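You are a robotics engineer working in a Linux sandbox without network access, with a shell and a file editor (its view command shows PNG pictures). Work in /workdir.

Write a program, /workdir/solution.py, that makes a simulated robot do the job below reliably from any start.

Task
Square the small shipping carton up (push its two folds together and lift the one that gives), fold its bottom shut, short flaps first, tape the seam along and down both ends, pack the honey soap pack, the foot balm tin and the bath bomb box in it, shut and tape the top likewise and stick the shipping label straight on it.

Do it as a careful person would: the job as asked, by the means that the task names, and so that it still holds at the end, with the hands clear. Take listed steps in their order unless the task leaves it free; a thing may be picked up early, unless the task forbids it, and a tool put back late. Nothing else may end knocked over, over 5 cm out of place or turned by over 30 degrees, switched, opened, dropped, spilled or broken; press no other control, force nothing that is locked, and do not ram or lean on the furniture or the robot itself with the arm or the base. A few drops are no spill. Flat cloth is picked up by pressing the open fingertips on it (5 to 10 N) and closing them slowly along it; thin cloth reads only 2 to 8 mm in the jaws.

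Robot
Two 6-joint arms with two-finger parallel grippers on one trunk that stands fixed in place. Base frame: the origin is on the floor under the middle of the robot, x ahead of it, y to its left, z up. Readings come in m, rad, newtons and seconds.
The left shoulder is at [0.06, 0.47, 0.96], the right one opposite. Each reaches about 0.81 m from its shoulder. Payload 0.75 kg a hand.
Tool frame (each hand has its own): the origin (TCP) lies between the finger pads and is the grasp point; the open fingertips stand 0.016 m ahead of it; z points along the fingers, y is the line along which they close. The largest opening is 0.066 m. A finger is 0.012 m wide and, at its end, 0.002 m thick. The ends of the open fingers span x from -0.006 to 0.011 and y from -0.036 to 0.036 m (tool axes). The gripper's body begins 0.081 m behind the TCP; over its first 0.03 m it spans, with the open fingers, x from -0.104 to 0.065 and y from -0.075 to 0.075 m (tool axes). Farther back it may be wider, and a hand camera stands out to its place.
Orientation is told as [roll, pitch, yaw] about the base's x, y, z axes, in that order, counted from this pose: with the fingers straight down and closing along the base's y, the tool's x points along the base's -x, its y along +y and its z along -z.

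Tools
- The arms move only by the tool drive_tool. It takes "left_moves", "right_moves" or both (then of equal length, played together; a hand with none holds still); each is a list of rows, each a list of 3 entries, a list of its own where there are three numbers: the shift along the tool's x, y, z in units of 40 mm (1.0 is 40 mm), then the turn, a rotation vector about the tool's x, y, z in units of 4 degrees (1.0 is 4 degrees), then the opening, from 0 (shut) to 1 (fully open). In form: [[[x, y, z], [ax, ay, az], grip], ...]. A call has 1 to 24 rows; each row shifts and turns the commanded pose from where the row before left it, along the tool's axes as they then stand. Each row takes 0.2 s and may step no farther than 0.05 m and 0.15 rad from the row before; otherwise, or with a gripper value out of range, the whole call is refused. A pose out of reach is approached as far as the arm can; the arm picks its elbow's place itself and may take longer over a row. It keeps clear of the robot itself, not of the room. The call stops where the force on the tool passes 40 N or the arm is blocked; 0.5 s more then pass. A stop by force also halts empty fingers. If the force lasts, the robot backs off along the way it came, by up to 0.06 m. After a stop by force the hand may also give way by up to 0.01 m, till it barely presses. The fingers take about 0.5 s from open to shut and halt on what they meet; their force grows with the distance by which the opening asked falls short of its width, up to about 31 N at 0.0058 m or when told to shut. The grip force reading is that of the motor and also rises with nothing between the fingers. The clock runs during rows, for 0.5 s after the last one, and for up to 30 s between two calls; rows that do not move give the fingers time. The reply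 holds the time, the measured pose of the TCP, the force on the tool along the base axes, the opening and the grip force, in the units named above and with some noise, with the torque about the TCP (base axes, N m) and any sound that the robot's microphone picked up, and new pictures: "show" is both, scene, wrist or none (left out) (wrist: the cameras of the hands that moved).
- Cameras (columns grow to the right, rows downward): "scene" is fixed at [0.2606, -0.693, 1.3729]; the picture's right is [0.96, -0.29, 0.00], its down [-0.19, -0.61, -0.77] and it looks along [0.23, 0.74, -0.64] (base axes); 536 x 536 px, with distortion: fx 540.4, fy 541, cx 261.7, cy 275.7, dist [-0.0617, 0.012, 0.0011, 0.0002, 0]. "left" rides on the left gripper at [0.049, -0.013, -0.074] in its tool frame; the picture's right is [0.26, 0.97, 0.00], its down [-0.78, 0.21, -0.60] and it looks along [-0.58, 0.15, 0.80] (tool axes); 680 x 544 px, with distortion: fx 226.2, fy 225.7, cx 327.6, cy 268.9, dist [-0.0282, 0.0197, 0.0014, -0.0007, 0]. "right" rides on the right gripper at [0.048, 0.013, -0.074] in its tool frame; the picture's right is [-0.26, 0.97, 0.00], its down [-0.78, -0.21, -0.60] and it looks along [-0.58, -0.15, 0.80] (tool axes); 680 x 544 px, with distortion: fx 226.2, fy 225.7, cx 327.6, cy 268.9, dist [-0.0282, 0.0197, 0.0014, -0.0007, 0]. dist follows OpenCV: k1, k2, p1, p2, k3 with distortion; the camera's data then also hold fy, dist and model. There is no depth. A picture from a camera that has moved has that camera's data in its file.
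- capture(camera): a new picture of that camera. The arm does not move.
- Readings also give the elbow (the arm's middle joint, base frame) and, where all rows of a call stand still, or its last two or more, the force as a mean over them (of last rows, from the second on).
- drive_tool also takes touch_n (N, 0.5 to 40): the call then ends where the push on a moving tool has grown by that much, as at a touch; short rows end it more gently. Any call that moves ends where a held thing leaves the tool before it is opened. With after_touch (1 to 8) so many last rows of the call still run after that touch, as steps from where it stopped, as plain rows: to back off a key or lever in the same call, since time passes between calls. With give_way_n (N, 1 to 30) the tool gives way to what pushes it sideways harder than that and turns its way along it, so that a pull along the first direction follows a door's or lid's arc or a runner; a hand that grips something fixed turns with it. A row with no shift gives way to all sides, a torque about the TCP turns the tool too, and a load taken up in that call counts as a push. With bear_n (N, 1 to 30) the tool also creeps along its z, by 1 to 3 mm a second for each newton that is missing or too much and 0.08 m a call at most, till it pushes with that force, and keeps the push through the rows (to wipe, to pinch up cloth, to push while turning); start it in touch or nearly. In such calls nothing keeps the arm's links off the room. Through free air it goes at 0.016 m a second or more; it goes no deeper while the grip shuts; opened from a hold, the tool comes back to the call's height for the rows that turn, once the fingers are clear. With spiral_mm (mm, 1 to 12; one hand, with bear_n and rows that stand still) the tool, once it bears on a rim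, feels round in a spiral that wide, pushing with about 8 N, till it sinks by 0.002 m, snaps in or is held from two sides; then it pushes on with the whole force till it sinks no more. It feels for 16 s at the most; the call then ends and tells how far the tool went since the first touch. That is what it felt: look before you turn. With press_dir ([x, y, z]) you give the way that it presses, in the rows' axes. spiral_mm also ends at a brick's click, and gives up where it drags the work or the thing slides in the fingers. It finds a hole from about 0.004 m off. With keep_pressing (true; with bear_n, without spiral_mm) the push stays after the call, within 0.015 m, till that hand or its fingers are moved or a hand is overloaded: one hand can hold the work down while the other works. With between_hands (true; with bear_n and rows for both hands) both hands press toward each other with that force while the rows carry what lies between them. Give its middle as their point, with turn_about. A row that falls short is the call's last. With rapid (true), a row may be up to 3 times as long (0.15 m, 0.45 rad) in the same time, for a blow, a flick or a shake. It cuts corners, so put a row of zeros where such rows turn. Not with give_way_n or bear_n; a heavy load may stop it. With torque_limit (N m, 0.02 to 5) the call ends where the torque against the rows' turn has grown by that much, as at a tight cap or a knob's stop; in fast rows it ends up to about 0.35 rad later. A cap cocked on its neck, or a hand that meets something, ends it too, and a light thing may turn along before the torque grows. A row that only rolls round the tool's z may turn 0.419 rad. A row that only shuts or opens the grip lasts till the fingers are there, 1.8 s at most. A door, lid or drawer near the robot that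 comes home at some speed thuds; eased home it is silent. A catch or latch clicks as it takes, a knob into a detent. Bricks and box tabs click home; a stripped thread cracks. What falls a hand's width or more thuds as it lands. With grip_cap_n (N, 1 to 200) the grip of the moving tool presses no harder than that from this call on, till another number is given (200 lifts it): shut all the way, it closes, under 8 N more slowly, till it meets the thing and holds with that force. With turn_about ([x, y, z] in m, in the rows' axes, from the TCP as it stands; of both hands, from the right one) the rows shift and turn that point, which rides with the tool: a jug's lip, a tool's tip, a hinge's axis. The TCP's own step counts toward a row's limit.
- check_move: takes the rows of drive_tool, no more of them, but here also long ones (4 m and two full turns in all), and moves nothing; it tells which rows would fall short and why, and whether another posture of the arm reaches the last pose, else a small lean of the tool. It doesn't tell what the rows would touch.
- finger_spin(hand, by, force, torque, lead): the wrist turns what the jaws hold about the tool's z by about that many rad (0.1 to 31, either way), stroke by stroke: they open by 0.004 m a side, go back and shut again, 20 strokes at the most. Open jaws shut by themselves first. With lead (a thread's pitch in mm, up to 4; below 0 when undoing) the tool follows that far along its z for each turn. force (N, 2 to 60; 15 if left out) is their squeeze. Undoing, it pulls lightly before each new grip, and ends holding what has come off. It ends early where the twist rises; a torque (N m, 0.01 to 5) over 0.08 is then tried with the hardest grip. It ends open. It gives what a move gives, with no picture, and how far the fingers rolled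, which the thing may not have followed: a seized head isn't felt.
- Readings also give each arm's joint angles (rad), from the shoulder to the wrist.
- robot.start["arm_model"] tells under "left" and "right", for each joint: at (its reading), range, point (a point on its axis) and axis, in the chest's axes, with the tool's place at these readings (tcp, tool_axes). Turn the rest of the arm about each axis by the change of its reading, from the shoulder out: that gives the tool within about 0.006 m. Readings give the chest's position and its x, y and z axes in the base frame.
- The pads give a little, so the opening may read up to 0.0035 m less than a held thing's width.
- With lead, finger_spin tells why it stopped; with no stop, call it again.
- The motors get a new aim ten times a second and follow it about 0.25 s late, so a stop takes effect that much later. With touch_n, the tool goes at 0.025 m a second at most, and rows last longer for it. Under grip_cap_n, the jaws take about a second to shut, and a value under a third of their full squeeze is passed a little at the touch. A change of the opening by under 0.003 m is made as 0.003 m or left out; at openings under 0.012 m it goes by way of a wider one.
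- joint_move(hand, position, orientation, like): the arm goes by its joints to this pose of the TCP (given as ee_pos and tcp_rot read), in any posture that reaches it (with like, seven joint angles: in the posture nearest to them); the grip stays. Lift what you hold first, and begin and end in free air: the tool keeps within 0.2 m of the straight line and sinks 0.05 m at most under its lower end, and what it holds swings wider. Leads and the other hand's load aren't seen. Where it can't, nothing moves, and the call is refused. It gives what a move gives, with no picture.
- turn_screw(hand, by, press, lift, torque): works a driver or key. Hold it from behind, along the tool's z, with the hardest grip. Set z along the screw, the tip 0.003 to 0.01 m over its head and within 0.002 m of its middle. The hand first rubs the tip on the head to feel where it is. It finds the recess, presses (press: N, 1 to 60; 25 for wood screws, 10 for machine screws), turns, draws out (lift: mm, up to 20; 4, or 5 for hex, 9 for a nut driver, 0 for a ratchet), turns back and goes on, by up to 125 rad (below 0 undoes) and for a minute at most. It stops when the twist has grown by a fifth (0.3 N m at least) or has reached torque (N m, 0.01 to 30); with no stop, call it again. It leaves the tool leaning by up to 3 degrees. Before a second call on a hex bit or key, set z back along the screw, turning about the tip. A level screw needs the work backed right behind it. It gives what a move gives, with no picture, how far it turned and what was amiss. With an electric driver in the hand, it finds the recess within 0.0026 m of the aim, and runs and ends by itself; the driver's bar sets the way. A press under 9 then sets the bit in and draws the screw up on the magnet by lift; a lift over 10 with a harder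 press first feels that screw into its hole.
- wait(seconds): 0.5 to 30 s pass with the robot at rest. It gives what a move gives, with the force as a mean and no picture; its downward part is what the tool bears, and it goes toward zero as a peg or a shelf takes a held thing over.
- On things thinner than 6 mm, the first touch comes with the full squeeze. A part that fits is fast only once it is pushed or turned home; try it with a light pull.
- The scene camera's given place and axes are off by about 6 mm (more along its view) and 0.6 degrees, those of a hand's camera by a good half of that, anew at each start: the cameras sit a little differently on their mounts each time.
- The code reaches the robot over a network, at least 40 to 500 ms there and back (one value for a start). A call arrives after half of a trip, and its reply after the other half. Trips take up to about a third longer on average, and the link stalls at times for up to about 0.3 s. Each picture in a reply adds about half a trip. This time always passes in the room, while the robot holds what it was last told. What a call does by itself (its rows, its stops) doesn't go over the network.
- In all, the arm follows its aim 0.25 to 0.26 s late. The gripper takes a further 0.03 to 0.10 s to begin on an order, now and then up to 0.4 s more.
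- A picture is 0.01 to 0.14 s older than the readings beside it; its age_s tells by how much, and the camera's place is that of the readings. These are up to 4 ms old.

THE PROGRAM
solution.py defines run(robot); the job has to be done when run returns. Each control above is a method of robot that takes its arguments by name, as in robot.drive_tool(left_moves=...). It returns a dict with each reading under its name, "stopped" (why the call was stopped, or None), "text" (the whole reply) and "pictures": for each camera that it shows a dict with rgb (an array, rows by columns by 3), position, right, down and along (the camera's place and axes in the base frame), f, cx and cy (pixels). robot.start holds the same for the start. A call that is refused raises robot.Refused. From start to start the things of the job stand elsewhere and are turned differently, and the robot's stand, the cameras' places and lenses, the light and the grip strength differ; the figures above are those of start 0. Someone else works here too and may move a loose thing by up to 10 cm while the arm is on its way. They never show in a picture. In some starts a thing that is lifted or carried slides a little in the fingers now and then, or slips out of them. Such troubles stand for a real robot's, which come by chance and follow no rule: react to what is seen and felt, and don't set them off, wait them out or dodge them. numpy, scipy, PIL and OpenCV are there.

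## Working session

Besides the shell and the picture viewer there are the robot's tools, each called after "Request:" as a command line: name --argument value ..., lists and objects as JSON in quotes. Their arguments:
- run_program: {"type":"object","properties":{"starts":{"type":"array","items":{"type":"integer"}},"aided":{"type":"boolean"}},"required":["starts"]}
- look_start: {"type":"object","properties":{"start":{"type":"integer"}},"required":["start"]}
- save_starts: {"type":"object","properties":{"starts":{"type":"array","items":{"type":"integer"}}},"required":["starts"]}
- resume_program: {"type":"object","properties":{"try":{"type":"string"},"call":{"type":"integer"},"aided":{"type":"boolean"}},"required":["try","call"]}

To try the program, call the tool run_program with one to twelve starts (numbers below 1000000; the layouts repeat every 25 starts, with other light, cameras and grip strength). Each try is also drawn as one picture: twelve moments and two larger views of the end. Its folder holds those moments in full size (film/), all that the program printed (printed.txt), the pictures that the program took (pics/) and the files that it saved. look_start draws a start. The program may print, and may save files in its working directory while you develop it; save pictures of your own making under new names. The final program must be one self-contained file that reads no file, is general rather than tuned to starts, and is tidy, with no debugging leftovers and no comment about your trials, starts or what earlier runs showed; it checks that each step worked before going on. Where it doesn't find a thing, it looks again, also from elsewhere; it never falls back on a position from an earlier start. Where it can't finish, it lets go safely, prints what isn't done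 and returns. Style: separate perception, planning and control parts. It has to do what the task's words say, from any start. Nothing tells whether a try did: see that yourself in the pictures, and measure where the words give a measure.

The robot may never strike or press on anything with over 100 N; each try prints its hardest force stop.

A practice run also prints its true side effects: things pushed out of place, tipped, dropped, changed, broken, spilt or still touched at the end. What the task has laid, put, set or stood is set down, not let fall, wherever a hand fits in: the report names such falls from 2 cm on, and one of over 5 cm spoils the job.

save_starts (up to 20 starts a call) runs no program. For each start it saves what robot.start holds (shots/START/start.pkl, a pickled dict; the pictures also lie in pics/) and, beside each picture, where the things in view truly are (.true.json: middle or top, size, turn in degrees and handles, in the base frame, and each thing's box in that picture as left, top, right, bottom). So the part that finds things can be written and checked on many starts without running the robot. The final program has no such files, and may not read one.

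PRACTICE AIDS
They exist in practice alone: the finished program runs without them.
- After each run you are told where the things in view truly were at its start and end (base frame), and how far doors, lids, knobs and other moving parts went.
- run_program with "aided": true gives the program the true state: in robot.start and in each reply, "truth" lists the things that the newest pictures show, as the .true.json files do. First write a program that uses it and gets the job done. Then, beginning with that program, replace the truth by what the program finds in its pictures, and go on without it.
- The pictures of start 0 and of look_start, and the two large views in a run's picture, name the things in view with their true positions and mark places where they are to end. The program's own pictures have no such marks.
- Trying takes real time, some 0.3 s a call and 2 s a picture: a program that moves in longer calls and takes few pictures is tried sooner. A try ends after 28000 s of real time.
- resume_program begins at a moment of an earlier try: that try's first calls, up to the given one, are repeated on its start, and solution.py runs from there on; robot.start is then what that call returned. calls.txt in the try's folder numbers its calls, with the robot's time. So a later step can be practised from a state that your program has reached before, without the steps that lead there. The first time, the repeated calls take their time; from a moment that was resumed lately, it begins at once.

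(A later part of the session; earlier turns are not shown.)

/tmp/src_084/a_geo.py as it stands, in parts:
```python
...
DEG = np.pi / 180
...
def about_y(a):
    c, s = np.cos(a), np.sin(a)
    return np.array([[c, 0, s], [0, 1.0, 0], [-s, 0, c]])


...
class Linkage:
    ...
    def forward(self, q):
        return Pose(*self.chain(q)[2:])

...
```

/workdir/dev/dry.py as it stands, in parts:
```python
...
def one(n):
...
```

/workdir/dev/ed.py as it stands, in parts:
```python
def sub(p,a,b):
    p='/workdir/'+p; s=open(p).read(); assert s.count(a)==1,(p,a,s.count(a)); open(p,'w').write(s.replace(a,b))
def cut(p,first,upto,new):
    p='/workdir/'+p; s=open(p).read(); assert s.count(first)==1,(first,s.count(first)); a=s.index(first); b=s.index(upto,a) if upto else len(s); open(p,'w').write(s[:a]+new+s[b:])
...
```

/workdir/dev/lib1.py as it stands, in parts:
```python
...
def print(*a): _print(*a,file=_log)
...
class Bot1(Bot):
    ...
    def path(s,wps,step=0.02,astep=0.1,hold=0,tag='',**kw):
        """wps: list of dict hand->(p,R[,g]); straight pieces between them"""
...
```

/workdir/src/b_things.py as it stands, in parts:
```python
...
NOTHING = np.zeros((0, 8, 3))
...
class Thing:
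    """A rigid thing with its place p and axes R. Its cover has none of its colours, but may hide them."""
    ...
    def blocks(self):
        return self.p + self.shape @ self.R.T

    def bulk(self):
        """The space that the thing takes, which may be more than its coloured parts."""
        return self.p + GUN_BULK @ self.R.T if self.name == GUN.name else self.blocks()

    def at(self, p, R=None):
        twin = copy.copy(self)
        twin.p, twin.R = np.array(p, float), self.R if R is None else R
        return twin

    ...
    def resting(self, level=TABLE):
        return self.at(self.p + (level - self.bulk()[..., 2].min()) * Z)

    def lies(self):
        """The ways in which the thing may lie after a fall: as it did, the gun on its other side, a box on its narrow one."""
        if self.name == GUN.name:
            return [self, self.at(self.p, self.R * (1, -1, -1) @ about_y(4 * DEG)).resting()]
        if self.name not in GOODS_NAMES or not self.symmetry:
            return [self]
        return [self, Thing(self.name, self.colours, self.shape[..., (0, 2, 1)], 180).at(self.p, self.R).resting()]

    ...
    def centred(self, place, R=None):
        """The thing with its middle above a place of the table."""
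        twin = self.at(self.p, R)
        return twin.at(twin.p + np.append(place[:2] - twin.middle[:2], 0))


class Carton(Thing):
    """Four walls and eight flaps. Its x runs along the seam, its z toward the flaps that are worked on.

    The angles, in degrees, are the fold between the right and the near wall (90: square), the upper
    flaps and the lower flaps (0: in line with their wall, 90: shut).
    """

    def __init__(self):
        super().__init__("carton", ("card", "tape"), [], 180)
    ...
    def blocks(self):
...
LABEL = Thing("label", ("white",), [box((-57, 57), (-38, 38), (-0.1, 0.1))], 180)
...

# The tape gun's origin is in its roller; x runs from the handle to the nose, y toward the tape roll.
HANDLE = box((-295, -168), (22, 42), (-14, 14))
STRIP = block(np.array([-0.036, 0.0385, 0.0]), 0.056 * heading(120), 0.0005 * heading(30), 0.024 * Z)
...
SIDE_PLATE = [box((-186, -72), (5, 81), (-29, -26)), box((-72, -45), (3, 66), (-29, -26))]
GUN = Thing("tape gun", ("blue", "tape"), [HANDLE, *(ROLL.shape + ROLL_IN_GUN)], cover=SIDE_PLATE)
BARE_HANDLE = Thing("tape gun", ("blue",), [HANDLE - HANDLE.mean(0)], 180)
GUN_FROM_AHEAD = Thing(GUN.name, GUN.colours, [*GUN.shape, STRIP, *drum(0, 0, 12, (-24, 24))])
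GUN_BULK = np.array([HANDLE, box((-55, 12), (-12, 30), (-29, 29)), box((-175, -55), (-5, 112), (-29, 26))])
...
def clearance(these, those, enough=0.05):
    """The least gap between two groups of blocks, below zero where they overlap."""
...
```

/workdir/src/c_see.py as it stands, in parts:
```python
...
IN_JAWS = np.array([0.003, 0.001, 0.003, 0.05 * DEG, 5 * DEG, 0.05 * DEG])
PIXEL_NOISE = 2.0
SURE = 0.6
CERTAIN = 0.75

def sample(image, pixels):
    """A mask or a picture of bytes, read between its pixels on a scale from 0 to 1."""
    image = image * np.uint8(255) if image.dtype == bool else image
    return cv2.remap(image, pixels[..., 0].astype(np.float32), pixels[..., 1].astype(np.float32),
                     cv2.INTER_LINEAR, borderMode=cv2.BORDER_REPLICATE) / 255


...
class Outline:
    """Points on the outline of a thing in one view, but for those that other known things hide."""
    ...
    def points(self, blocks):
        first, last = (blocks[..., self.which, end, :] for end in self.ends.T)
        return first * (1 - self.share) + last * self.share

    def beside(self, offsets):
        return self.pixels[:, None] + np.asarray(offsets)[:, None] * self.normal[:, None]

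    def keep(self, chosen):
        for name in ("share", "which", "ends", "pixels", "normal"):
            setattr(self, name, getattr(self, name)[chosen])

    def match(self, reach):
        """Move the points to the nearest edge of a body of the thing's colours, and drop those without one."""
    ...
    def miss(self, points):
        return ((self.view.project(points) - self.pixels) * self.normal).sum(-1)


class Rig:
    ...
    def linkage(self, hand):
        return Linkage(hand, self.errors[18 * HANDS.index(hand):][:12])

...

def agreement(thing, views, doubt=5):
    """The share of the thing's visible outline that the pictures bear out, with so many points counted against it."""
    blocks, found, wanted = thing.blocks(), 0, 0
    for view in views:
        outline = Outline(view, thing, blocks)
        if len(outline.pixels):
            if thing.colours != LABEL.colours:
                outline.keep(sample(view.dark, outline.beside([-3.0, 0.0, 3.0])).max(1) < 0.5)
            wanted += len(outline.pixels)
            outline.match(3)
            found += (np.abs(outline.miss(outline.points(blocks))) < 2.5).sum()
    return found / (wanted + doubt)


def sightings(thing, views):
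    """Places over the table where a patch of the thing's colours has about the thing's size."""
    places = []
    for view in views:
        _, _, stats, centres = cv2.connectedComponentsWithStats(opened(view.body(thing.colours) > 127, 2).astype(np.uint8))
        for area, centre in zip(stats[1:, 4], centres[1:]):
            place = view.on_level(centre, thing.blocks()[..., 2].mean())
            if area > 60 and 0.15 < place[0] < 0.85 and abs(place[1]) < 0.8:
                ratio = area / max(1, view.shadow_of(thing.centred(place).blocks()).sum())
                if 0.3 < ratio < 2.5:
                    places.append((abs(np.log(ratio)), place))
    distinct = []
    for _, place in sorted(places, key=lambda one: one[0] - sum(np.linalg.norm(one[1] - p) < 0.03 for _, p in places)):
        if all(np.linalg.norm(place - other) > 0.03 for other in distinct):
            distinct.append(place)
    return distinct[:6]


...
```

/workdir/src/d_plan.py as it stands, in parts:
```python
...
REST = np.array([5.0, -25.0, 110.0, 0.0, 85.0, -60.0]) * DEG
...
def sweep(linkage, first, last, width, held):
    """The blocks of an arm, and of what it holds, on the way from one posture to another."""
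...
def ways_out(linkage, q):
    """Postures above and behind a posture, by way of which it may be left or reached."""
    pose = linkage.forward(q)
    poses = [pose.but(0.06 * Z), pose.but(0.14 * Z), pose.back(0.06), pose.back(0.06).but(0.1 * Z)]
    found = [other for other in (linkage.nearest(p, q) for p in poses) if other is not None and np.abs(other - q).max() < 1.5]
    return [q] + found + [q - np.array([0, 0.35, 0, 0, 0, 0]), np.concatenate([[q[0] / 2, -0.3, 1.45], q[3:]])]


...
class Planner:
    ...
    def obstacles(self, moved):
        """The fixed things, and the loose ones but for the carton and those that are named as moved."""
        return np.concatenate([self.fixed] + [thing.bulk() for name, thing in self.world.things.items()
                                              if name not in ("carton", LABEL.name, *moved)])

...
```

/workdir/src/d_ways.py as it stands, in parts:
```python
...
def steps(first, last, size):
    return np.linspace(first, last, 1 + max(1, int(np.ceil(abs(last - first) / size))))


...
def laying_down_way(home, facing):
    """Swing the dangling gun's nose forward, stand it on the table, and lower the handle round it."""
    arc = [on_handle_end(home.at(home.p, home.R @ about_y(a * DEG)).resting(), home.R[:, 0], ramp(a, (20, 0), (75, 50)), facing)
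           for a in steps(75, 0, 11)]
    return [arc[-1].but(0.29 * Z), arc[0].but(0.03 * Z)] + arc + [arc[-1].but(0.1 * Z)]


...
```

```bash
cd /workdir && cat src/g_job.py
```

```text
from f_work import *

# ======================================================================
# The job, step by step
# ======================================================================

SQUARE = 68
ATTEMPTS = 4
OPENING_FORCES = (19, 22, 25, 16, 25)
RIPS_ON_AN_END = 2
EMPTY = 0.012
LYING_AZIMUTHS = (-110, -100, -90, -80, -70, -60)
SEALING_AZIMUTHS = (-20, -28, -36, -44, -52)


class Job(Worker):
    """Each step starts from what is known of the things, so that it can be taken up again after a failure."""

    def __init__(self, robot):
        super().__init__(robot)
        self.gun_home = self.arrangement = None

    def square_up(self):
        for force in OPENING_FORCES:
            if self.carton.flat:
                self.bring(lambda carton: self.plan.squaring(carton, self.folding_station), LYING_AZIMUTHS)
                stroke = self.ready("carton", self.plan.opening)
                with self.changing(self.carton.bent(0, 20), self.carton.bent(0, 40)):
                    self.open_out(stroke, force)
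            elif self.carton.fold < SQUARE:
                stroke = self.ready("carton", self.plan.bending)
                slid = self.carton.at(self.carton.p - 0.025 * self.carton.R[:, 0])
                with self.changing(slid.bent(0, 90), self.carton.bent(0, 65), self.carton.bent(0, 40)):
                    self.bend(stroke)
            else:
                return
        raise Failed("the carton does not stay open")

    def open_out(self, stroke, force):
        """Push the two folds together, and lift the far one."""
        self.follow(stroke, 1, step=0.006)
        found = self.control.press(left=-10 * Z, right=-13 * Z)
        _, _, outside, *way = (pose.but(found["right"]) for pose in opening_way(self.carton, force))
        self.control.follow(step=0.008, hold=1, right=outside)
        self.control.follow(step=0.008, right=way, left=bracing(stop_pose(self.carton, 70).but(found["left"]), way))
        self.control.follow(left=stroke.partner.way[0], right=way[-1].but(0.04 * Z))

    def bend(self, stroke):
        """Open the carton far beyond square, so that it springs back to square."""
        carton = self.carton
        half, square, beyond = bending_ways(carton)
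        self.follow(stroke, 1, step=0.006)
        found = self.control.press(left=-8 * Z)["left"]
        stop, *leaving = (pose.but(found) for pose in stop_leaving_way(carton))
        first = stop_pose(carton, 70).but(found) if carton.fold < 45 else stop
        self.control.follow(step=0.01, right=half[2:], left=bracing(first, half[2:]))
        self.control.follow(step=0.01, angle=0.15, right=square, left=bracing(stop, square))
        found = self.control.press(0.008, right=beyond[0].push - square[-1].push)["right"]
        self.control.follow(left=leaving)
        self.control.follow(step=0.008, right=[pose.but(found) for pose in beyond])

    def stand_up(self):
        """Stand the squared carton on its top flaps."""
        def standing_up(carton):
            return self.plan.standing_up(carton, self.folding_station)

        for _ in range(3):
            if self.carton.R[2, 2] > 0.9:
                return
            if standing_up(self.carton).room <= ENOUGH:
                self.bring(lambda carton: iter([standing_up(carton)]), LYING_AZIMUTHS)
            stroke = self.ready("carton", standing_up)
            with self.changing(stroke.places[-1]):
                self.lug(stroke)
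        raise Failed("the carton does not stand")

    def fold_short_flaps(self):
        for _ in range(6):
            sides = [side for side in (NEAR, FAR) if self.carton.flap(side) < LEVEL]
            if not sides:
                return
            self.bring(self.plan.short_flaps, FOLDING_AZIMUTHS)
            if len(sides) == 2 and abs(self.carton.fold - 90) > 3:
                stroke = self.ready("carton", self.plan.truing)
                with self.changing(stroke.places[-1].bent(0, 90)):
                    self.lug(stroke)
            else:
                stroke = self.ready("carton", lambda carton: self.plan.short_flap(carton, sides[0]))
                with self.changing(self.carton.folded(sides[0], 90)):
                    self.hook(stroke)
                self.note(self.carton.folded(sides[0], short_flap_angle(self.carton, sides[0], self.views)))
        raise Failed("the short flaps do not stay down")

    def crease(self, hand, way, braced=True):
        """Push a flap over; the other hand holds against it."""
        brace = {OTHER[hand]: bracing(self.arm[OTHER[hand]].pose, way)} if braced else {}
        self.control.steer(unit((way[3].tip - way[0].tip) * (1, 1, 0)), **{hand: way}, **brace)
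        self.control.follow(step=0.008, **{one: poses[-1] for one, poses in {hand: way, **brace}.items()})

    def hook(self, stroke):
        hand, brace = stroke.hand, stroke.partner
        self.pinch(brace)
        grip = self.arm[brace.hand].pose
        self.crease(hand, stroke.way[1:])
        self.control.wait(4)
        back = [pose.but(push=(0, 0, 0)) for pose in stroke.way[-2::-1]]
        self.control.follow(**{hand: back, brace.hand: bracing(grip, back)})
        self.control.grip(**{brace.hand: PINCH_OPENING})
        self.control.follow(**{brace.hand: brace.way[0]})

    def fold_long_flaps(self):
        for _ in range(3):
            if self.carton.shut:
                return
            self.bring(self.plan.sealing, SEALING_AZIMUTHS)
            stroke = self.ready("carton", self.plan.long_flaps)
            with self.changing(*(self.carton.folded(sides, AJAR) for sides in ([RIGHT, LEFT], RIGHT, LEFT))):
                self.fork(stroke.partner.partner, stroke.partner, stroke)
        raise Failed("the long flaps do not stay down")

    def fork(self, pinch, first, second):
        """Fold one long flap and then the other, and keep both down for a while."""
        if pinch:
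            self.pinch(pinch)
        self.crease(first.hand, first.way[1:], braced=pinch is not None)
        self.control.press(0.006, **{first.hand: -8 * Z})
        if pinch:
            self.control.grip(left=PINCH_OPENING)
            self.control.follow(left=pinch.way[0])
        self.busy.add(first.hand)
        self.begin(second)
        self.crease(second.hand, second.way[1:])
        self.control.press(0.006, **{second.hand: -6 * Z})
        self.control.wait(4)
        self.busy.clear()
        self.control.follow(step=0.01, **{one.hand: one.way[-1].back(0.08).but(push=(0, 0, 0)) for one in (first, second)})

    def lift_gun(self, stroke, in_hand, load):
        arm, (_, grip, high) = self.arm["right"], stroke.way
        self.grasp(stroke, GUN_HANDLE)
        self.held["right"], self.way_back["right"] = in_hand, self.plan.fetching(self.gun_home)
        arm.load = GUN_HALF_LIFTED
        self.control.follow(step=0.01, right=grip.but(0.08 * Z, 0.0))
        arm.load = load
        self.control.follow(step=0.012, right=high.but(width=0.0))
        self.check_grip("right", GUN_HANDLE)

    def salvage_gun(self):
        """Take the fallen gun up by the end of its handle, and lay it in its place with the right side up."""
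        downs = {facing: self.plan.laying_down(self.gun_home, facing) for facing in (1, -1)}
        facing, down = max(downs.items(), key=lambda one: min(one[1].room, self.plan.salvaging(self.world.things[GUN.name], one[0]).room))
        self.make_way(down)
        self.lift_gun(self.ready(GUN.name, lambda gun: self.plan.salvaging(gun, facing)), dangling_gun(facing), GUN_DANGLING)
        self.begin(down)
        self.control.follow(step=0.012, right=down.way[1].but(width=0.0))
        self.arm["right"].load = GUN_HALF_LIFTED
        self.control.follow(step=0.008, right=[pose.but(width=0.0) for pose in down.way[2:-1]])
        self.let_go("right", down.way[-1].width)
        self.control.follow(right=down.way[-1])
        self.find(*self.gun_home.lies())

    def fetch_gun(self):
        for _ in range(4):
            gun = self.world.things[GUN.name]
            if gun.R[2, 2] > 0 and self.plan.fetching(gun).room > LAST_RESORT:
                stroke = self.ready(GUN.name, self.plan.fetching)
                self.gun_home = self.gun_home or self.world.things[GUN.name]
                return self.lift_gun(stroke, self.plan.gun, GUN_LIFTED)
            self.gun_home = self.gun_home or gun
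            self.salvage_gun()
        raise Failed("the tape gun cannot be taken up")

    def stow_gun(self):
        """See to it that the gun lies where it was first taken from, also if it has slipped out of the hand."""
        for _ in range(4):
            if "right" in self.held:
                self.put_back("right")
                self.note(confirm(self.gun_home, self.look(*CAMERAS)) or self.find(*self.gun_home.lies()))
            gun = self.world.things[GUN.name]
            if gun.R[2, 2] > 0 and np.linalg.norm(gun.blocks() - self.gun_home.blocks(), axis=-1).max() < 0.04:
                return
            self.fetch_gun() if gun.R[2, 2] > 0 else self.salvage_gun()
        raise Failed("the tape gun is not in its place")

    def sight_gun(self):
        """Bring the gun upright to the carton's far end, and see how it hangs in the hand."""
        for _ in range(3):
            gun, stroke = self.plan.gun, self.plan.taping(self.carton.folded(range(4), 90))
            self.make_way(stroke)
            self.begin(stroke)
            self.busy, hand = {"right"}, self.arm["right"].now
            self.held["right"] = self.plan.gun = gun_in_view(gun, hand, self.watch(gun.carried(ORIGIN, hand).p + 0.04 * Z))
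            if self.plan.room_for(self.carton, self.plan.sealing) <= 0:
                raise Failed("the seam is out of reach as the tape gun hangs")
            if np.linalg.norm(self.plan.gun.p - gun.p) < 0.02:
                return
        raise Failed("the tape gun does not stay put in the hand")

    def set_roller(self, leg):
        """Bring the roller onto the card for a leg of the taping stroke; the way over which it is to roll."""
        coming, rolling = tape_ways(self.carton, self.held["right"])[leg]
        self.control.follow(step=0.012, right=coming)
        self.control.press(0.035, right=rolling[0].push)
        way = unit(rolling[0].push)
        found = way * ((self.arm["right"].pose.p - rolling[0].p) @ way)
        return [pose.but(found) for pose in rolling]

    def roll_end(self, leg):
        """Roll the tape onto an end wall; until it has been heard to unwind far enough, go over it again and harder."""
        before = self.control.rips
        way = self.set_roller(leg)
        for harder, poses in ((1.0, way), (1.3, way[::-1] + way)):
            self.control.follow(step=0.005, right=[pose.but(push=harder * pose.push) for pose in poses])
            if self.control.rips - before >= RIPS_ON_AN_END:
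                return

    def tape(self):
        """Hold the long flaps shut, and roll the tape up the far end, along the seam and down the near end."""
        self.bring(self.plan.sealing, SEALING_AZIMUTHS)
        self.fetch_gun()
        self.sight_gun()
        hold = self.ready("carton", self.plan.hold)
        self.follow(hold, slice(1, None), step=0.006)
        self.control.press(0.008, left=-16 * Z)
        self.busy = set(HANDS)
        self.outcomes = (self.carton.folded([RIGHT, LEFT], AJAR),)
        carton = self.find(self.carton.folded(range(4), 90))
        steady = self.plan.steady(carton, self.plan.taping(carton))
        self.roll_end(0)
        top = self.set_roller(1)
        self.control.follow(step=0.007, right=top[:2])
        self.busy = {"right"}
        self.control.follow(left=hold.way[0])
        self.begin(steady)
        self.follow(steady, slice(1, None), step=0.01)
        self.control.press(0.008, left=-12 * Z)
        for pose in top[2:]:
            self.control.follow(step=0.007, right=pose)
        self.roll_end(2)
        self.control.follow(step=0.012, right=tape_ways(carton, self.held["right"])[3][0])
        self.control.follow(left=steady.way[1::-1])
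        self.busy.clear()

    def finish_seam(self):
        """Put the gun away and look at the seam; where it is bare, tape it again."""
        for attempt in range(3):
            if attempt:
                self.tape()
            self.stow_gun()
            shut = self.find(*(self.carton.folded([RIGHT, LEFT], angle) for angle in (90, AJAR))).folded([RIGHT, LEFT], 90)
            if untaped(shut, self.views) < 0.35:
                self.note(shut)
                self.gun_home, self.outcomes = None, ()
                return
        raise Failed("the tape does not lie on the seam")

    def turn_over(self):
        for _ in range(3):
            if not self.carton.shut:
                return
            self.bring(lambda carton: iter([self.plan.turning(carton)]), (-65, -50, -35, -20))
            stroke = self.ready("carton", self.plan.turning)
            with self.changing(stroke.places[-1].upended()):
                self.clamp(stroke)
        raise Failed("the carton does not turn over")

    def splay(self):
        """Bend the long flaps outward, to make room for the hand."""
        for _ in range(3):
            if max(self.carton.flap([RIGHT, LEFT])) < -25:
                return
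            self.bring(lambda carton: iter([self.plan.splaying(carton)]), (-60, -45, -30, -15, 0))
            stroke = self.ready("carton", self.plan.splaying)
            with self.changing(self.carton.folded([RIGHT, LEFT], SPLAYED)):
                self.lug(stroke)
        raise Failed("the long flaps do not stay open")

    def pack_one(self, name):
        def planning(good):
            return self.plan.packing_in(good, self.carton, self.arrangement)

        def packing(carton):
            yield Stroke(self.plan.arranging(carton, self.arrangement))
            yield self.plan.packing_in(self.world.things[name], carton, self.arrangement)

        if planning(self.world.things[name]).room <= 0 and not self.parked(self.world.things[name]):
            self.park(name)
        self.bring(packing, PACKING_AZIMUTHS, self.packing_station)
        good = self.move_good(name, planning)
        from_above = self.look(*HANDS)
        self.find_carton()
        if shows_inside(self.carton, good, from_above + self.views):
            del self.world.things[name]
        else:
            self.find(*good.resting().lies())

    def pack(self):
        self.splay()
        self.arrangement = self.arrangement or self.plan.arrangement(self.packing_station)
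        for name in 2 * GOODS_NAMES:
            if name in self.world.things:
                self.pack_one(name)
        if set(GOODS_NAMES) & set(self.world.things):
            raise Failed("not all goods are in the carton")

    def lay_label(self):
        self.world.take_label(self.find(self.world.things[LABEL.name]))
        self.bring(self.plan.labelling, (-45, -30, -15, 0, -60))
        peel = self.ready(LABEL.name, lambda label: self.plan.peeling(label, self.carton))
        self.control.follow(step=0.008, left=peel.way[1:3])
        self.control.grip(left=0.0)
        self.control.follow(step=0.006, left=[pose.but(width=0.0) for pose in peel.way[3:]])
        self.held["left"] = label_in_hand(self.world.things[LABEL.name], peel.way[2])
        lay = self.plan.laying(self.carton, self.held["left"])
        self.begin(lay)
        self.control.follow(step=0.005, left=lay.way[1:-3])
        self.busy.add("left")
        self.dab(self.plan.dabbing(self.carton, DABS[:1], lay), stay=True)
        self.let_go("left", lay.way[-3].width)
        self.control.follow(step=0.005, left=lay.way[-3:])
        self.busy.clear()
        self.control.follow(right=self.arm["right"].pose.but(0.03 * Z, push=(0, 0, 0)))

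    def press_label(self):
        self.rest("left")
        self.dab(self.plan.dabbing(self.carton, DABS))
        label = self.find(label_place(self.carton)).carried(label_place(self.carton), ORIGIN)
        if abs(wrap(azimuth_of(label.R[:, 0]), 180)) > 8 or np.linalg.norm(label.p) > 0.04:
            raise Failed("the label does not lie straight on the carton")

    def dab(self, stroke, stay=False):
        self.begin(stroke)
        for above, spot in zip(stroke.way[1::3], stroke.way[2::3]):
            self.control.follow(step=0.01, right=[above, spot])
            self.control.press(0.008, right=-8 * Z)
            if not stay:
                self.control.follow(right=above)

    def free_hands(self):
        """Let go of the work, back off from it, and put back what is still held."""
        self.busy.clear()
        for hand, arm in self.arm.items():
            if hand not in self.held or arm.width < EMPTY:
                self.let_go(hand, max(arm.pose.width, min(arm.width + 0.02, OPEN)))
            with contextlib.suppress(Failed):
                self.control.follow(**{hand: arm.now.back(0.03).but(0.03 * Z, arm.pose.width)})
        for hand in list(self.held):
            self.put_back(hand)

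    def recover(self):
        """After a failure, see where the carton and the things that were in the hands have got to."""
        self.control.wait(1)
        handled = [thing.centred(self.arm[hand].now.p) if self.arm[hand].width < EMPTY else thing
                   for hand, held in self.held.items() for thing in [self.world.things[held.name]]]
        self.free_hands()
        if self.plan:
            self.find_carton()
        for thing in handled:
            if thing.name in GOODS_NAMES and self.arrangement and shows_inside(self.carton, thing, self.views):
                del self.world.things[thing.name]
            else:
                self.find(*thing.lies())

    def withdraw(self):
        self.control.wait(1)
        self.free_hands()
        self.rest(*HANDS)

    def steps(self):
        closing = [("fold the short flaps", self.fold_short_flaps), ("fold the long flaps", self.fold_long_flaps),
                   ("tape the seam", self.tape), ("put the gun back and check the seam", self.finish_seam)]
        return ([("find the things", self.survey), ("make room", self.clear_table),
                 ("square the carton up", self.square_up), ("stand it up", self.stand_up)]
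                + [(words + " of the bottom", step) for words, step in closing]
                + [("turn the carton over", self.turn_over), ("pack the goods", self.pack)]
                + [(words + " of the top", step) for words, step in closing]
                + [("lay the label on the carton", self.lay_label), ("press the label on", self.press_label),
                   ("take the hands away", lambda: self.rest(*HANDS))])

    def learn(self, words, failure):
        print(f"Trouble in the step '{words}': {failure}")
        if self.plan and "robot's body" in str(failure):
            self.plan.wariness += 0.006

    def attempt(self, words, step):
        """Whether a step comes off, if need be after getting free of failures. A slip counts for less than the others."""
        troubles = 0.0
        while troubles < ATTEMPTS:
            try:
                if troubles:
                    self.recover()
                step()
                return True
            except (Failed, self.control.robot.Refused) as failure:
                self.learn(words, failure)
                troubles += 0.4 if SLIPPED in str(failure) else 1.0
        return False


def run(robot):
    job = Job(robot)
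    steps = job.steps()
    for done, (words, step) in enumerate(steps):
        if not job.attempt(words, step):
            job.attempt("let go", job.withdraw)
            print("Not done: " + "; ".join(words for words, _ in steps[done:]))
            return
    print("The carton is packed, taped and labelled.")
```

```bash
cd /workdir && cat dev/ed.py dev/build.py dev/devjob.py dev/x2.py; cat /tmp/h.py; cat dev/lk.py
```

```text
def sub(p,a,b):
    p='/workdir/'+p; s=open(p).read(); assert s.count(a)==1,(p,a,s.count(a)); open(p,'w').write(s.replace(a,b))
def cut(p,first,upto,new):
    p='/workdir/'+p; s=open(p).read(); assert s.count(first)==1,(first,s.count(first)); a=s.index(first); b=s.index(upto,a) if upto else len(s); open(p,'w').write(s[:a]+new+s[b:])
def stub(args):
    open('/workdir/solution.py','w').write(f'''import os,sys
os.environ['OMP_NUM_THREADS']=os.environ['OPENBLAS_NUM_THREADS']='1'
sys.path.insert(0,'/workdir/dev')
import devjob
def run(robot): devjob.go(robot,{args})
''')
"""src/*.py -> one file"""
import glob,re,sys
parts=[re.sub(r'^from [a-g]_\w+ import \*\n+','',open(f).read()) for f in sorted(glob.glob('/workdir/src/[a-g]_*.py'))]
head=open('/workdir/src/head.txt').read()
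open(sys.argv[1] if sys.argv[1:] else '/workdir/solution.py','w').write(head+'\n\n'.join(parts))
"""the real Job with logging against the truth, checkpoints and a stop"""
import sys,os,glob,pickle,time,traceback,warnings; warnings.filterwarnings('ignore')
sys.path.insert(0,'/workdir/dev')
from tr import truth
import f_work,g_job,c_see,e_ctl
from g_job import *
_log=open('log.txt','a',buffering=1)
def log(*a): print(*a,file=_log)
def mm(v): return '['+' '.join('%.0f'%x for x in np.atleast_1d(v)*1e3)+']'
def ints(v): return '['+' '.join('%.0f'%x for x in np.atleast_1d(v))+']'
LIMIT=2400
TRACE=set()
class Spy:
    where=None
    def __init__(s,robot): s.robot=robot; s.start=robot.start; s.Refused=robot.Refused; s.n=0; s.time=robot.start['time']; s.truth={}; s.last=robot.start
    def __getattr__(s,name):
        def call(**k):
            try: r=getattr(s.robot,name)(**k); s.n+=1
            except s.Refused as e: log('      REFUSED',name,str(e)[:200]); raise
            if 'time' in r: s.time=r['time']; s.last=r
            if s.time-s.start['time']>LIMIT: raise RuntimeError('dev time limit')
            if name=='capture': s.truth.update(truth(r.get('truth')))
            else: s.truth={}
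            if r.get('heard'): log('      heard',r['heard'],'#%d'%s.n,s.where(r) if s.where else '')
            if 'out of reach' in r.get('text',''): log('      SHORT',re.findall('.*out of reach.*',r['text']))
            if r.get('stopped'): log('      STOP',r['stopped'][:90],'#%d'%s.n,*(f"{h}{mm(r[h+'_ee_pos'])} F{ints(r[h+'_ft_force'])}" for h in HANDS))
            return r
        return call
NAMES={'tape gun':'blue tape gun','label':'shipping label'}
def against(thing,T):
    if thing is None: return 'None'
    if thing.name!='carton':
        t=T.get(NAMES.get(thing.name,thing.name)); p=thing.p+(thing.R@[-.1415,.0505,0] if thing.name==GUN.name else 0)
        o=f'{thing.name[:9]} {mm(p)} {azimuth_of(thing.R[:,0]):.0f}'
        return o+(f" err{mm(p-t['centre'])} yaw {t['yaw']} tilt {t['tilt']}" if t else '')
    o=f'carton {mm(thing.middle)} az{thing.azimuth:.1f} {ints(thing.angles[:5])}'
    C=thing.blocks().mean(1); W=[np.array(t['centre']) for k,t in T.items() if k=='C' or k.endswith(' wall')]
    if W:
        E=np.array([C[np.linalg.norm(C[:4]-w,axis=1).argmin()]-w for w in W]); o+=f' err{mm(E.mean(0))}~{np.linalg.norm(E-E.mean(0),axis=1).max()*1e3:.0f}'
        A={}
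        for k,t in T.items():
            if k.endswith(' flap'):
                H=[thing.wall(i)[0]+s*HINGE_HEIGHT[i]*thing.R[:,2] for s in (1,-1) for i in range(4)]
                A[int(np.linalg.norm(np.array(H)-t['pivot'],axis=1).argmin())]=t['now']
        g=lambda r:' '.join('%.0f'%A[i] if i in A else '?' for i in r)
        o+=f" true fold {T.get('C left wall',{}).get('now','?')} [{g(range(4))}] [{g(range(4,8))}] yaw {T.get('C',{}).get('yaw','?')} tilt {T.get('C',{}).get('tilt','?')}"
    return o
class DevControl(Control):
    verbose=False
    def tell(s,tag,hands):
        o=f'    {tag} #{s.robot.n}'
        for h in hands:
            a=s.arm[h]; o+=f' {h[0].upper()}{mm(a.now.p)} lag{mm(a.lag)} a{np.linalg.norm(turn_vector(a.now.R.T@a.pose.R))/DEG:.1f} w{a.width*1e3:.1f} F{ints(a.force)}'
        log(o)
    def follow(s,step=0.02,angle=0.1,hold=0,**ways):
        f=sys._getframe(1)
        while f.f_code.co_name in ('follow','grip','pinch') : f=f.f_back
        name=f.f_code.co_name; e_ctl.ROWS_PER_CALL=2 if name+'/2' in TRACE else 24
        if name in TRACE and all(isinstance(w,list) for w in ways.values()):
            for k,poses in enumerate(zip(*ways.values())):
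                super().follow(step,angle,0,**dict(zip(ways,poses))); s.tell(f'  {name}.{k}',ways); s.job.peek()
            return
        super().follow(step,angle,hold,**ways)
        if name=='steer':
            if name in TRACE: s.tell('  steer '+' '.join(ints(s.arm[h].pose.push) for h in ways),ways); s.job.peek()
        elif name not in ('begin','settle','press'): s.tell(f'{name}:{f.f_lineno}',ways)
    def press(s,*a,**k):
        r=super().press(*a,**k); s.tell('press '+' '.join(mm(v) for v in r.values()),k); return r
class DevJob(Job):
    def __init__(s,robot):
        f_work.Control=DevControl; super().__init__(Spy(robot)); s.spy=s.control.robot
        s.control.job=s
        def where(r):
            if 'right' not in s.held: return ''
            g=s.held['right'].carried(ORIGIN,s.arm['right'].linkage.forward(np.delete(r['right_joint angles'],2)))
            return 'roller'+mm((g.p-seam_point(s.carton))@s.carton.R)
        s.spy.where=where
        def wrap_(mod,name):
            real=getattr(c_see,name)
            def call(*a):
                t0=time.process_time(); r=real(*a); views=a[-1]
                shown=r.carried(ORIGIN,a[1]) if name=='gun_in_view' else r
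                log(f'  {name} #{s.spy.n} t{s.spy.time:.0f}',against(shown,s.spy.truth),'' if r is None else f'agree {agreement(shown,views):.2f}',f'{time.process_time()-t0:.0f}s')
                if r is None: log('     expected',against(a[0][0] if name=='locate' else a[0],s.spy.truth))
                with open('looks.pkl','ab') as f: pickle.dump((name,s.spy.n,a[:-1],[(v.camera,v.q,v.call,v.table_hue,v.known) for v in views],s.world.rig.errors,dict(s.spy.truth),r),f)
                return r
            setattr(mod,name,call)
        wrap_(f_work,'locate'); wrap_(f_work,'confirm'); wrap_(g_job,'confirm'); wrap_(g_job,'gun_in_view')
        def tell(name):
            real=getattr(c_see,name)
            def call(*a): r=real(*a); log(f'  {name} {r:.2f}'); return r
            setattr(g_job,name,call)
        tell('short_flap_angle'); tell('untaped'); tell('shows_inside')
    def learn(s,words,e):
        if s.plan and "robot's body" in str(e): s.plan.wariness+=0.006
        log('!! FAILED',str(e).split('; the comm')[0],' < '.join(f'{x.name}:{x.lineno}' for x in traceback.extract_tb(e.__traceback__)[:0:-1]),f'#{s.spy.n}')
    def peek(s,camera='scene'):
        s.spy.capture(camera=camera); log('        ',against(s.carton,s.spy.truth).split(' err')[-1],*[against(t.carried(ORIGIN,s.arm[h].now),s.spy.truth) for h,t in s.held.items()])
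    def set_roller(s,leg):
        r=super().set_roller(leg); log('    roller in hand',mm(s.held['right'].p)); s.peek(); return r
    def look(s,*cameras):
        views=super().look(*cameras)
        for k,v in enumerate(views): v.call=s.spy.n-len(views)+1+k
        return views
    def survey(s):
        super().survey(); T=truth(s.spy.start.get('truth'))
        for t in s.world.things.values(): log('  ',against(t,T))
        log('   edge %.2f leaflet'%-s.world.margin(np.array([0.0,-0.1,0])),mm(s.world.leaflet.p),'offsets',(s.world.rig.errors[[*range(6),*range(18,24)]]/DEG).round(1),'seal',mm(s.folding_station.middle[:2]),round(s.folding_station.azimuth),'pack',mm(s.packing_station.middle[:2]),round(s.packing_station.azimuth))
    def ready(s,name,planning):
        k=super().ready(name,planning); log(f'  ready for {sys._getframe(1).f_code.co_name} #{s.spy.n} {k.hand} room {k.room*1e3:.0f}',(f'to {mm(k.places[-1].middle)} {azimuth_of(k.places[-1].R[:,0]):.0f}' if k.places else '')); s.save(s.k); return k
    def find(s,*g):
        r=super().find(*g); s.save(s.k); return r
    def save(s,k):
        state={n:v for n,v in vars(s).items() if n not in ('control','spy','views')}
        with open('state.pkl','ab') as f: pickle.dump((s.spy.n,s.spy.time,s.spy.last['right_ee_pos'],s.spy.last['left_ee_pos'],k,state),f)
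    def restore(s):
        st=s.spy.start
        for name in sorted(glob.glob('/workdir/runs/*/state.pkl'),reverse=True):
            hit=None
            with open(name,'rb') as f:
                while True:
                    try: n,t,r,l,k,state=pickle.load(f)
                    except Exception: break
                    if -0.06<st['time']-t<8 and np.allclose(r,st['right_ee_pos'],atol=1e-3) and np.allclose(l,st['left_ee_pos'],atol=1e-3): hit=n,k,state
            if hit:
                n,k,state=hit; vars(s).update(state); s.control.arm=s.arm; s.spy.n=n; gun=getattr(s.plan,'gun',None); s.plan=Planner(s.world); s.plan.gun=gun or s.plan.gun
                if 'gun_stroke' in state: s.world.things['feeder']=s.world.feeder; k+=(k>6)+(k>11)+(k>12); s.gun_home=s.world.things[GUN.name] if s.held else None; s.way_back['right']=s.gun_stroke and s.plan.fetching(s.world.things[GUN.name])
                log('restored',name,n,k); return k
        raise RuntimeError('no checkpoint')
def go(robot,stop=None,tries=2,job=DevJob,limit=2400,trace=()):
    global LIMIT; LIMIT=limit; g_job.ATTEMPTS=tries; TRACE.update(trace)
    j=job(robot); first=j.restore() if robot.start['time']>0 else 0; words=''
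    try:
        for k,(words,step) in list(enumerate(j.steps()))[first:]:
            j.k=k
            if k: j.save(k)
            if k==stop: break
            log(f'== {k} {words} #{j.spy.n} t{j.spy.time:.0f} cpu{time.process_time():.0f}')
            if not j.attempt(words,step): print('gave up at',words); break
        log(f'== end #{j.spy.n} t{j.spy.time:.0f} cpu{time.process_time():.0f}')
    except Exception: log(traceback.format_exc()); print('crash at',words)
from devjob import *
import devjob,d_plan,d_ways
class X(DevJob):
    def flip(s):
        s.gun_home=s.world.things[GUN.name]
        real=d_ways.laying_down_way
        d_plan.laying_down_way=lambda h,f: real(h,-f)
        s.salvage_gun()
        d_plan.laying_down_way=real
    def back(s): s.stow_gun()
    def again(s): s.fetch_gun(); s.stow_gun()
    def steps(s): return [('survey',s.survey),('flip',s.flip),('back',s.back),('again',s.again)]
import sys; sys.path.insert(0,'/workdir/dev')
from lk import *
ims=[]
L=load('085_start21')
for call in (77,116,137):
    l=at(L,call); V=views(l); t=l['truth']['blue tape gun']
    R=about_z(t['yaw']*DEG)*(1,-1,-1)@about_y(4*DEG) if t['tilt']>90 else about_z(t['yaw']*DEG); g=GUN.at(np.array(t['centre'])-R@[-.1415,.0505,0],R).resting()
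    g=refine([g],[ON_TABLE],V,(8,5,3))[0]; print(call,agreement(g,V),[round(agreement(g,[v]),2) for v in V])
    for v in V:
        cx,cy=v.project(g.blocks().mean((0,1))*0.7+0.3*g.blocks()[0].mean(0)).astype(int); n=300
        x0=int(np.clip(cx-n//2,0,v.rgb.shape[1]-n)); y0=int(np.clip(cy-n//2,0,v.rgb.shape[0]-n))
        rgb=v.rgb.copy(); rgb[v.dark]//=3
        im=cv2.resize(rgb[y0:y0+n,x0:x0+n],(2*n,2*n),interpolation=cv2.INTER_CUBIC)
        o=Outline(v,g,g.blocks())
        for p in o.pixels: cv2.circle(im,tuple(((p-(x0,y0))*2+.5).astype(int).tolist()),3,(255,0,0),-1)
        if len(o.pixels): o.match(3)
        for p in o.pixels: cv2.circle(im,tuple(((p-(x0,y0))*2+.5).astype(int).tolist()),3,(255,255,255),-1)
        ims.append(im)
sheet(ims,3,400)
"""looks of a run: load(run) -> list of dict(name,call,args,views(),truth,result)"""
import sys; sys.path.insert(0,'/workdir/dev')
from st import *
from PIL import Image
import os,re
def load(run):
    d=sorted(glob.glob(f'/workdir/runs/{run}*'),key=len)[0]+'/'; out=[]
    with open(d+'looks.pkl','rb') as f:
        while True:
            try: name,n,args,vs,errors,T,r=pickle.load(f)
            except EOFError: break
            out.append(dict(name=name,call=n,args=args,vs=vs,errors=errors,truth=T,result=r,dir=d))
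    order=sorted({v[2] for o in out for v in o['vs']})
    files=sorted(glob.glob(d+'pics/*.png'),key=lambda p:int(os.path.basename(p).split('_')[0]))
    caps=[int(l.split()[0]) for l in open(d+'calls.txt') if l.split()[-1]=='capture']
    files=files[-len(caps):] if len(files)>=len(caps) else files
    m=dict(zip(caps[-len(files):],files))
    for o in out: o['files']=[m.get(v[2]) for v in o['vs']]
    return out
def views(o):
    rig=Rig(); rig.errors=o['errors']; V=[]
    for (cam,q,call,hue,*known),f in zip(o['vs'],o['files']):
        assert cam in f,(cam,f)
        j=json.load(open(f[:-4]+'.json')); j=j.get('camera',j) if isinstance(j.get('camera'),dict) else j
        j['rgb']=np.array(Image.open(f).convert('RGB')); v=rig.place(View(cam,j,q,hue)); v.rgb=j['rgb']; v.known=known[0] if known else {}; V.append(v)
    return V
def at(L,call): return [o for o in L if o['call']==call][-1]
```

```bash
cd /workdir && export OMP_NUM_THREADS=1 && PYTHONPATH=dev python3 - <<'E'
from ed import *
sub('src/d_ways.py','for a in steps(75, 0, 11)]','for a in steps(75, 4, 11)]')
sub('src/b_things.py','''        """The space that the thing takes, which may be more than its coloured parts."""
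        return self.p + GUN_BULK @ self.R.T if self.name == GUN.name else self.blocks()
''','''        """The space that the thing takes, which may be more than its coloured parts."""
        return self.blocks()
''')
sub('src/b_things.py','''        """The ways in which the thing may lie after a fall: as it did, the gun on its other side, a box on its narrow one."""
        if self.name == GUN.name:
            return [self, self.at(self.p, self.R * (1, -1, -1) @ about_y(4 * DEG)).resting()]
''','''        """The ways in which the thing may lie after a fall: as it did, or a box on its narrow side."""
''')
sub('src/b_things.py','''class Carton(Thing):''','''class Gun(Thing):
    """The tape gun. Its origin is in its roller; x runs from the handle to the nose, y toward the tape roll."""

    def bulk(self):
        return self.p + GUN_BULK @ self.R.T

    def lies(self):
        return [self, self.centred(self.middle, self.R * (1, -1, -1) @ about_y(4 * DEG)).resting()]

    @property
    def middle(self):
        return self.bulk().mean((0, 1))


class Carton(Thing):''')
sub('src/b_things.py','''# The tape gun's origin is in its roller; x runs from the handle to the nose, y toward the tape roll.
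''','')
sub('src/b_things.py','GUN = Thing("tape gun"','GUN = Gun("tape gun"')
sub('src/b_things.py','GUN_FROM_AHEAD = Thing(','GUN_FROM_AHEAD = Gun(')
E
python3 /tmp/h.py; cat dev/dry.py; (time python3 dev/dry.py 8) 2>&1 | tail -25
```

```text
77 0.6016260162601627 [np.float64(0.5), np.float64(0.5), np.float64(0.76)]
116 0.5967741935483871 [np.float64(0.69), np.float64(0.36), np.float64(0.71)]
137 0.6759259259259259 [np.float64(0.71), np.float64(0.57), np.float64(0.67)]
"""kinematic dry run of the whole job with belief as perception"""
import sys; sys.path.insert(0,'/workdir/dev')
from mock import *
from worlds import world
import f_work,g_job,traceback
from g_job import *
def f(c): return f'({c.middle[0]*100:.0f},{c.middle[1]*100:.0f}'+(f',{c.azimuth:.0f})' if c.name=='carton' else ')')
class Dry(Job):
    def look(s,*c): s.control.robot.pics+=len(c); return []
    def survey(s):
        s.rest(*HANDS); s.world=world(s.layout); s.plan=Planner(s.world); s.choose_stations()
    def check_grip(s,*a): pass
    def move_good(s,name,p): r=super().move_good(name,p); s.log.append(name[:2]+f(r)); return r
    def drag(s,k): super().drag(k); s.log.append('drag'+f(k.places[-1]))
    def lug(s,k): super().lug(k); s.log.append(('two' if k.partner else 'lug')+f(k.places[-1]))
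    def clamp(s,k): super().clamp(k); s.log.append('clamp'+f(k.places[-1]))
f_work.locate=lambda g,v:g[0]; f_work.confirm=lambda t,v:t; g_job.gun_in_view=lambda g,h,v:g; g_job.untaped=lambda c,v:0; g_job.confirm=f_work.confirm; g_job.shows_inside=lambda *a:True
def one(n):
    m=Mock(n); j=Dry(m); m.control=j.control; j.layout=n; j.log=[]; t0=time.time()
    try:
        for words,step in j.steps():
            t1=time.time(); step(); j.log.append('|'+(f'{time.time()-t1:.0f}s' if time.time()-t1>15 else ''))
        res='OK'
    except Exception as e:
        res=f'FAIL {words}: {e} '+'<'.join(f'{x.name}:{x.lineno}' for x in traceback.extract_tb(e.__traceback__)[:0:-1])+' carton'+f(j.carton)
    pickle.dump((j.world,j.arrangement,j.folding_station,j.packing_station),open(f'/tmp/w{n}.pkl','wb'))
    print(n,res,f'cpu {time.time()-t0:.0f} sim {m.t:.0f}','S'+f(j.folding_station),'P'+f(j.packing_station),'' if 'Q' in sys.argv else ' '.join(j.log),flush=True)
if __name__=='__main__':
    import multiprocessing as mp
    mp.Pool(2).map(one,[int(a) for a in sys.argv[1:] if a.isdigit()] or range(25),1)
8 FAIL stand it up: no free way for the arm route:77<travel:47<begin:145<ready:164<stand_up:72 carton(41,-18,-88) cpu 11 sim 202 S(44,-2,-46) P(42,5,-60) | ho(49,27) ba(62,27) fo(37,27) | drag(41,-28,-88) |

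real	0m11.670s
user	0m11.504s
sys	0m0.167s
```

View /tmp/a.png

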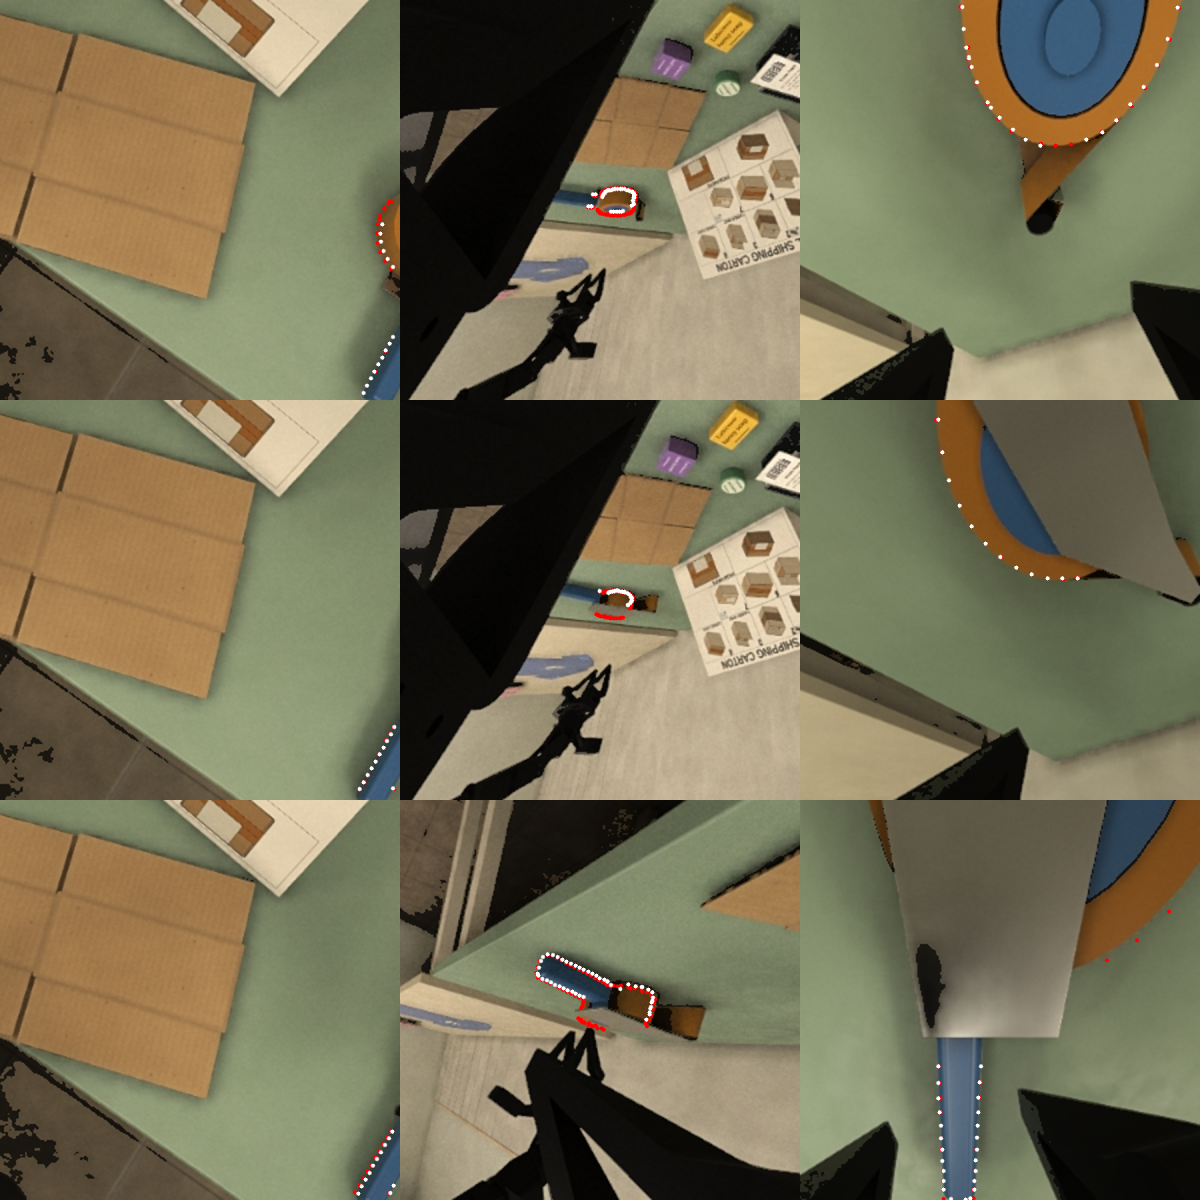

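```bash
cd /workdir && export OMP_NUM_THREADS=1 && PYTHONPATH=dev python3 - <<'E'
from ed import *
cut('src/c_see.py','def agreement(','def sightings(','''def agreement(thing, views, doubt=5):
    """The share of the thing's visible outline that the pictures bear out, with so many points counted against it.

    A picture counts the less, the smaller it shows the thing.
    """
    blocks, found, wanted = thing.blocks(), 0, 0
    for view in views:
        outline = Outline(view, thing, blocks)
        weight = min(1.0, view.focal[0] / np.linalg.norm(thing.middle - view.position) / FULL_DETAIL) ** 2
        if len(outline.pixels):
            if thing.colours != LABEL.colours:
                outline.keep(sample(view.dark, outline.beside([-3.0, 0.0, 3.0])).max(1) < 0.5)
            wanted += weight * len(outline.pixels)
            outline.match(3)
            found += weight * (np.abs(outline.miss(outline.points(blocks))) < 2.5).sum()
    return found / (wanted + doubt)


''')
sub('src/c_see.py','PIXEL_NOISE = 2.0\n','PIXEL_NOISE = 2.0\nFULL_DETAIL = 600\n')
E
python3 /tmp/h.py
cat > /tmp/r8.py <<'E'
import sys; sys.path.insert(0,'/workdir/dev')
from dry import *
import d_plan
real=f_work.route
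def route(linkage,start,goal,width,obstacles,held=NOTHING):
    try: return real(linkage,start,goal,width,obstacles,held)
    except Failed:
        print('side',linkage.side,'start',(start/DEG).round(),'goal',(goal/DEG).round(),linkage.forward(goal).p.round(3),linkage.forward(goal).R[:,2].round(2))
        for nm,q in (('start',start),('goal',goal)):
            for o in ways_out(linkage,q):
                print(nm,(o/DEG).round(),'self %.3f'%clearance(sweep(linkage,o,o,width,held),obstacles),'to %.3f'%clearance(sweep(linkage,o,q,width,held),obstacles),'rest %.3f'%clearance(sweep(linkage,o,REST,width,held),obstacles))
        print([ (i,round(clearance(sweep(linkage,goal,goal,width,held),obstacles[i:i+1]),3)) for i in range(len(obstacles))])
        raise
f_work.route=route
one(8)
E
python3 /tmp/r8.py
```

```text
77 0.6782934738344426 [np.float64(0.5), np.float64(0.32), np.float64(0.76)]
116 0.7752921915019229 [np.float64(0.69), np.float64(0.17), np.float64(0.71)]
137 0.7049431451619249 [np.float64(0.71), np.float64(0.51), np.float64(0.67)]
side 1 start [ 40. -23. 129.  -0.  42.   0.] goal [ 68.  -7. 155. -75.  40. 130.] [ 0.262 -0.298  0.862] [ 0.67  0.02 -0.74]
start [ 40. -23. 129.  -0.  42.   0.] self 0.050 to 0.050 rest 0.050
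start [ 40. -25. 119.  -0.  54.   0.] self 0.050 to 0.050 rest 0.050
start [ 40. -24. 103.  -0.  69.   0.] self 0.050 to 0.050 rest 0.050
start [ 40. -31. 125.  -0.  54.   0.] self 0.050 to 0.050 rest 0.050
start [ 40. -29. 105.  -0.  72.   0.] self 0.050 to 0.050 rest 0.050
start [ 40. -43. 129.  -0.  42.   0.] self 0.050 to 0.050 rest 0.050
start [ 20. -17.  83.  -0.  42.   0.] self 0.050 to 0.050 rest 0.050
goal [ 68.  -7. 155. -75.  40. 130.] self 0.017 to 0.017 rest -0.016
goal [ 68. -21. 150. -57.  47. 106.] self 0.016 to -0.000 rest 0.013
goal [ 68. -31. 140. -45.  60.  86.] self 0.050 to -0.003 rest 0.043
goal [ 81. -20. 154. -56.  53. 117.] self 0.004 to 0.004 rest 0.003
goal [ 81. -34. 141. -44.  70.  94.] self 0.031 to 0.002 rest 0.031
goal [ 68. -27. 155. -75.  40. 130.] self 0.026 to -0.002 rest 0.026
goal [ 34. -17.  83. -75.  40. 130.] self 0.050 to -0.006 rest 0.050
[(0, 0.05), (1, np.float64(0.028)), (2, 0.05), (3, np.float64(0.029)), (4, 0.05), (5, 0.05), (6, 0.05), (7, 0.05), (8, 0.05), (9, 0.05), (10, np.float64(0.017)), (11, np.float64(0.031)), (12, 0.05), (13, 0.05), (14, 0.05), (15, 0.05), (16, 0.05), (17, 0.05), (18, 0.05), (19, 0.05), (20, 0.05), (21, 0.05), (22, 0.05), (23, 0.05), (24, 0.05), (25, 0.05), (26, 0.05), (27, 0.05), (28, 0.05), (29, 0.05), (30, 0.05), (31, 0.05), (32, 0.05), (33, 0.05), (34, 0.05), (35, 0.05), (36, 0.05), (37, 0.05), (38, 0.05), (39, 0.05), (40, 0.05), (41, 0.05), (42, 0.05), (43, 0.05)]
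8 FAIL stand it up: no free way for the arm route:77<route:6<travel:47<begin:145<ready:164<stand_up:72 carton(41,-18,-88) cpu 20 sim 202 S(44,-2,-46) P(42,5,-60) | ho(49,27) ba(62,27) fo(37,27) | drag(41,-28,-88) |16s
```

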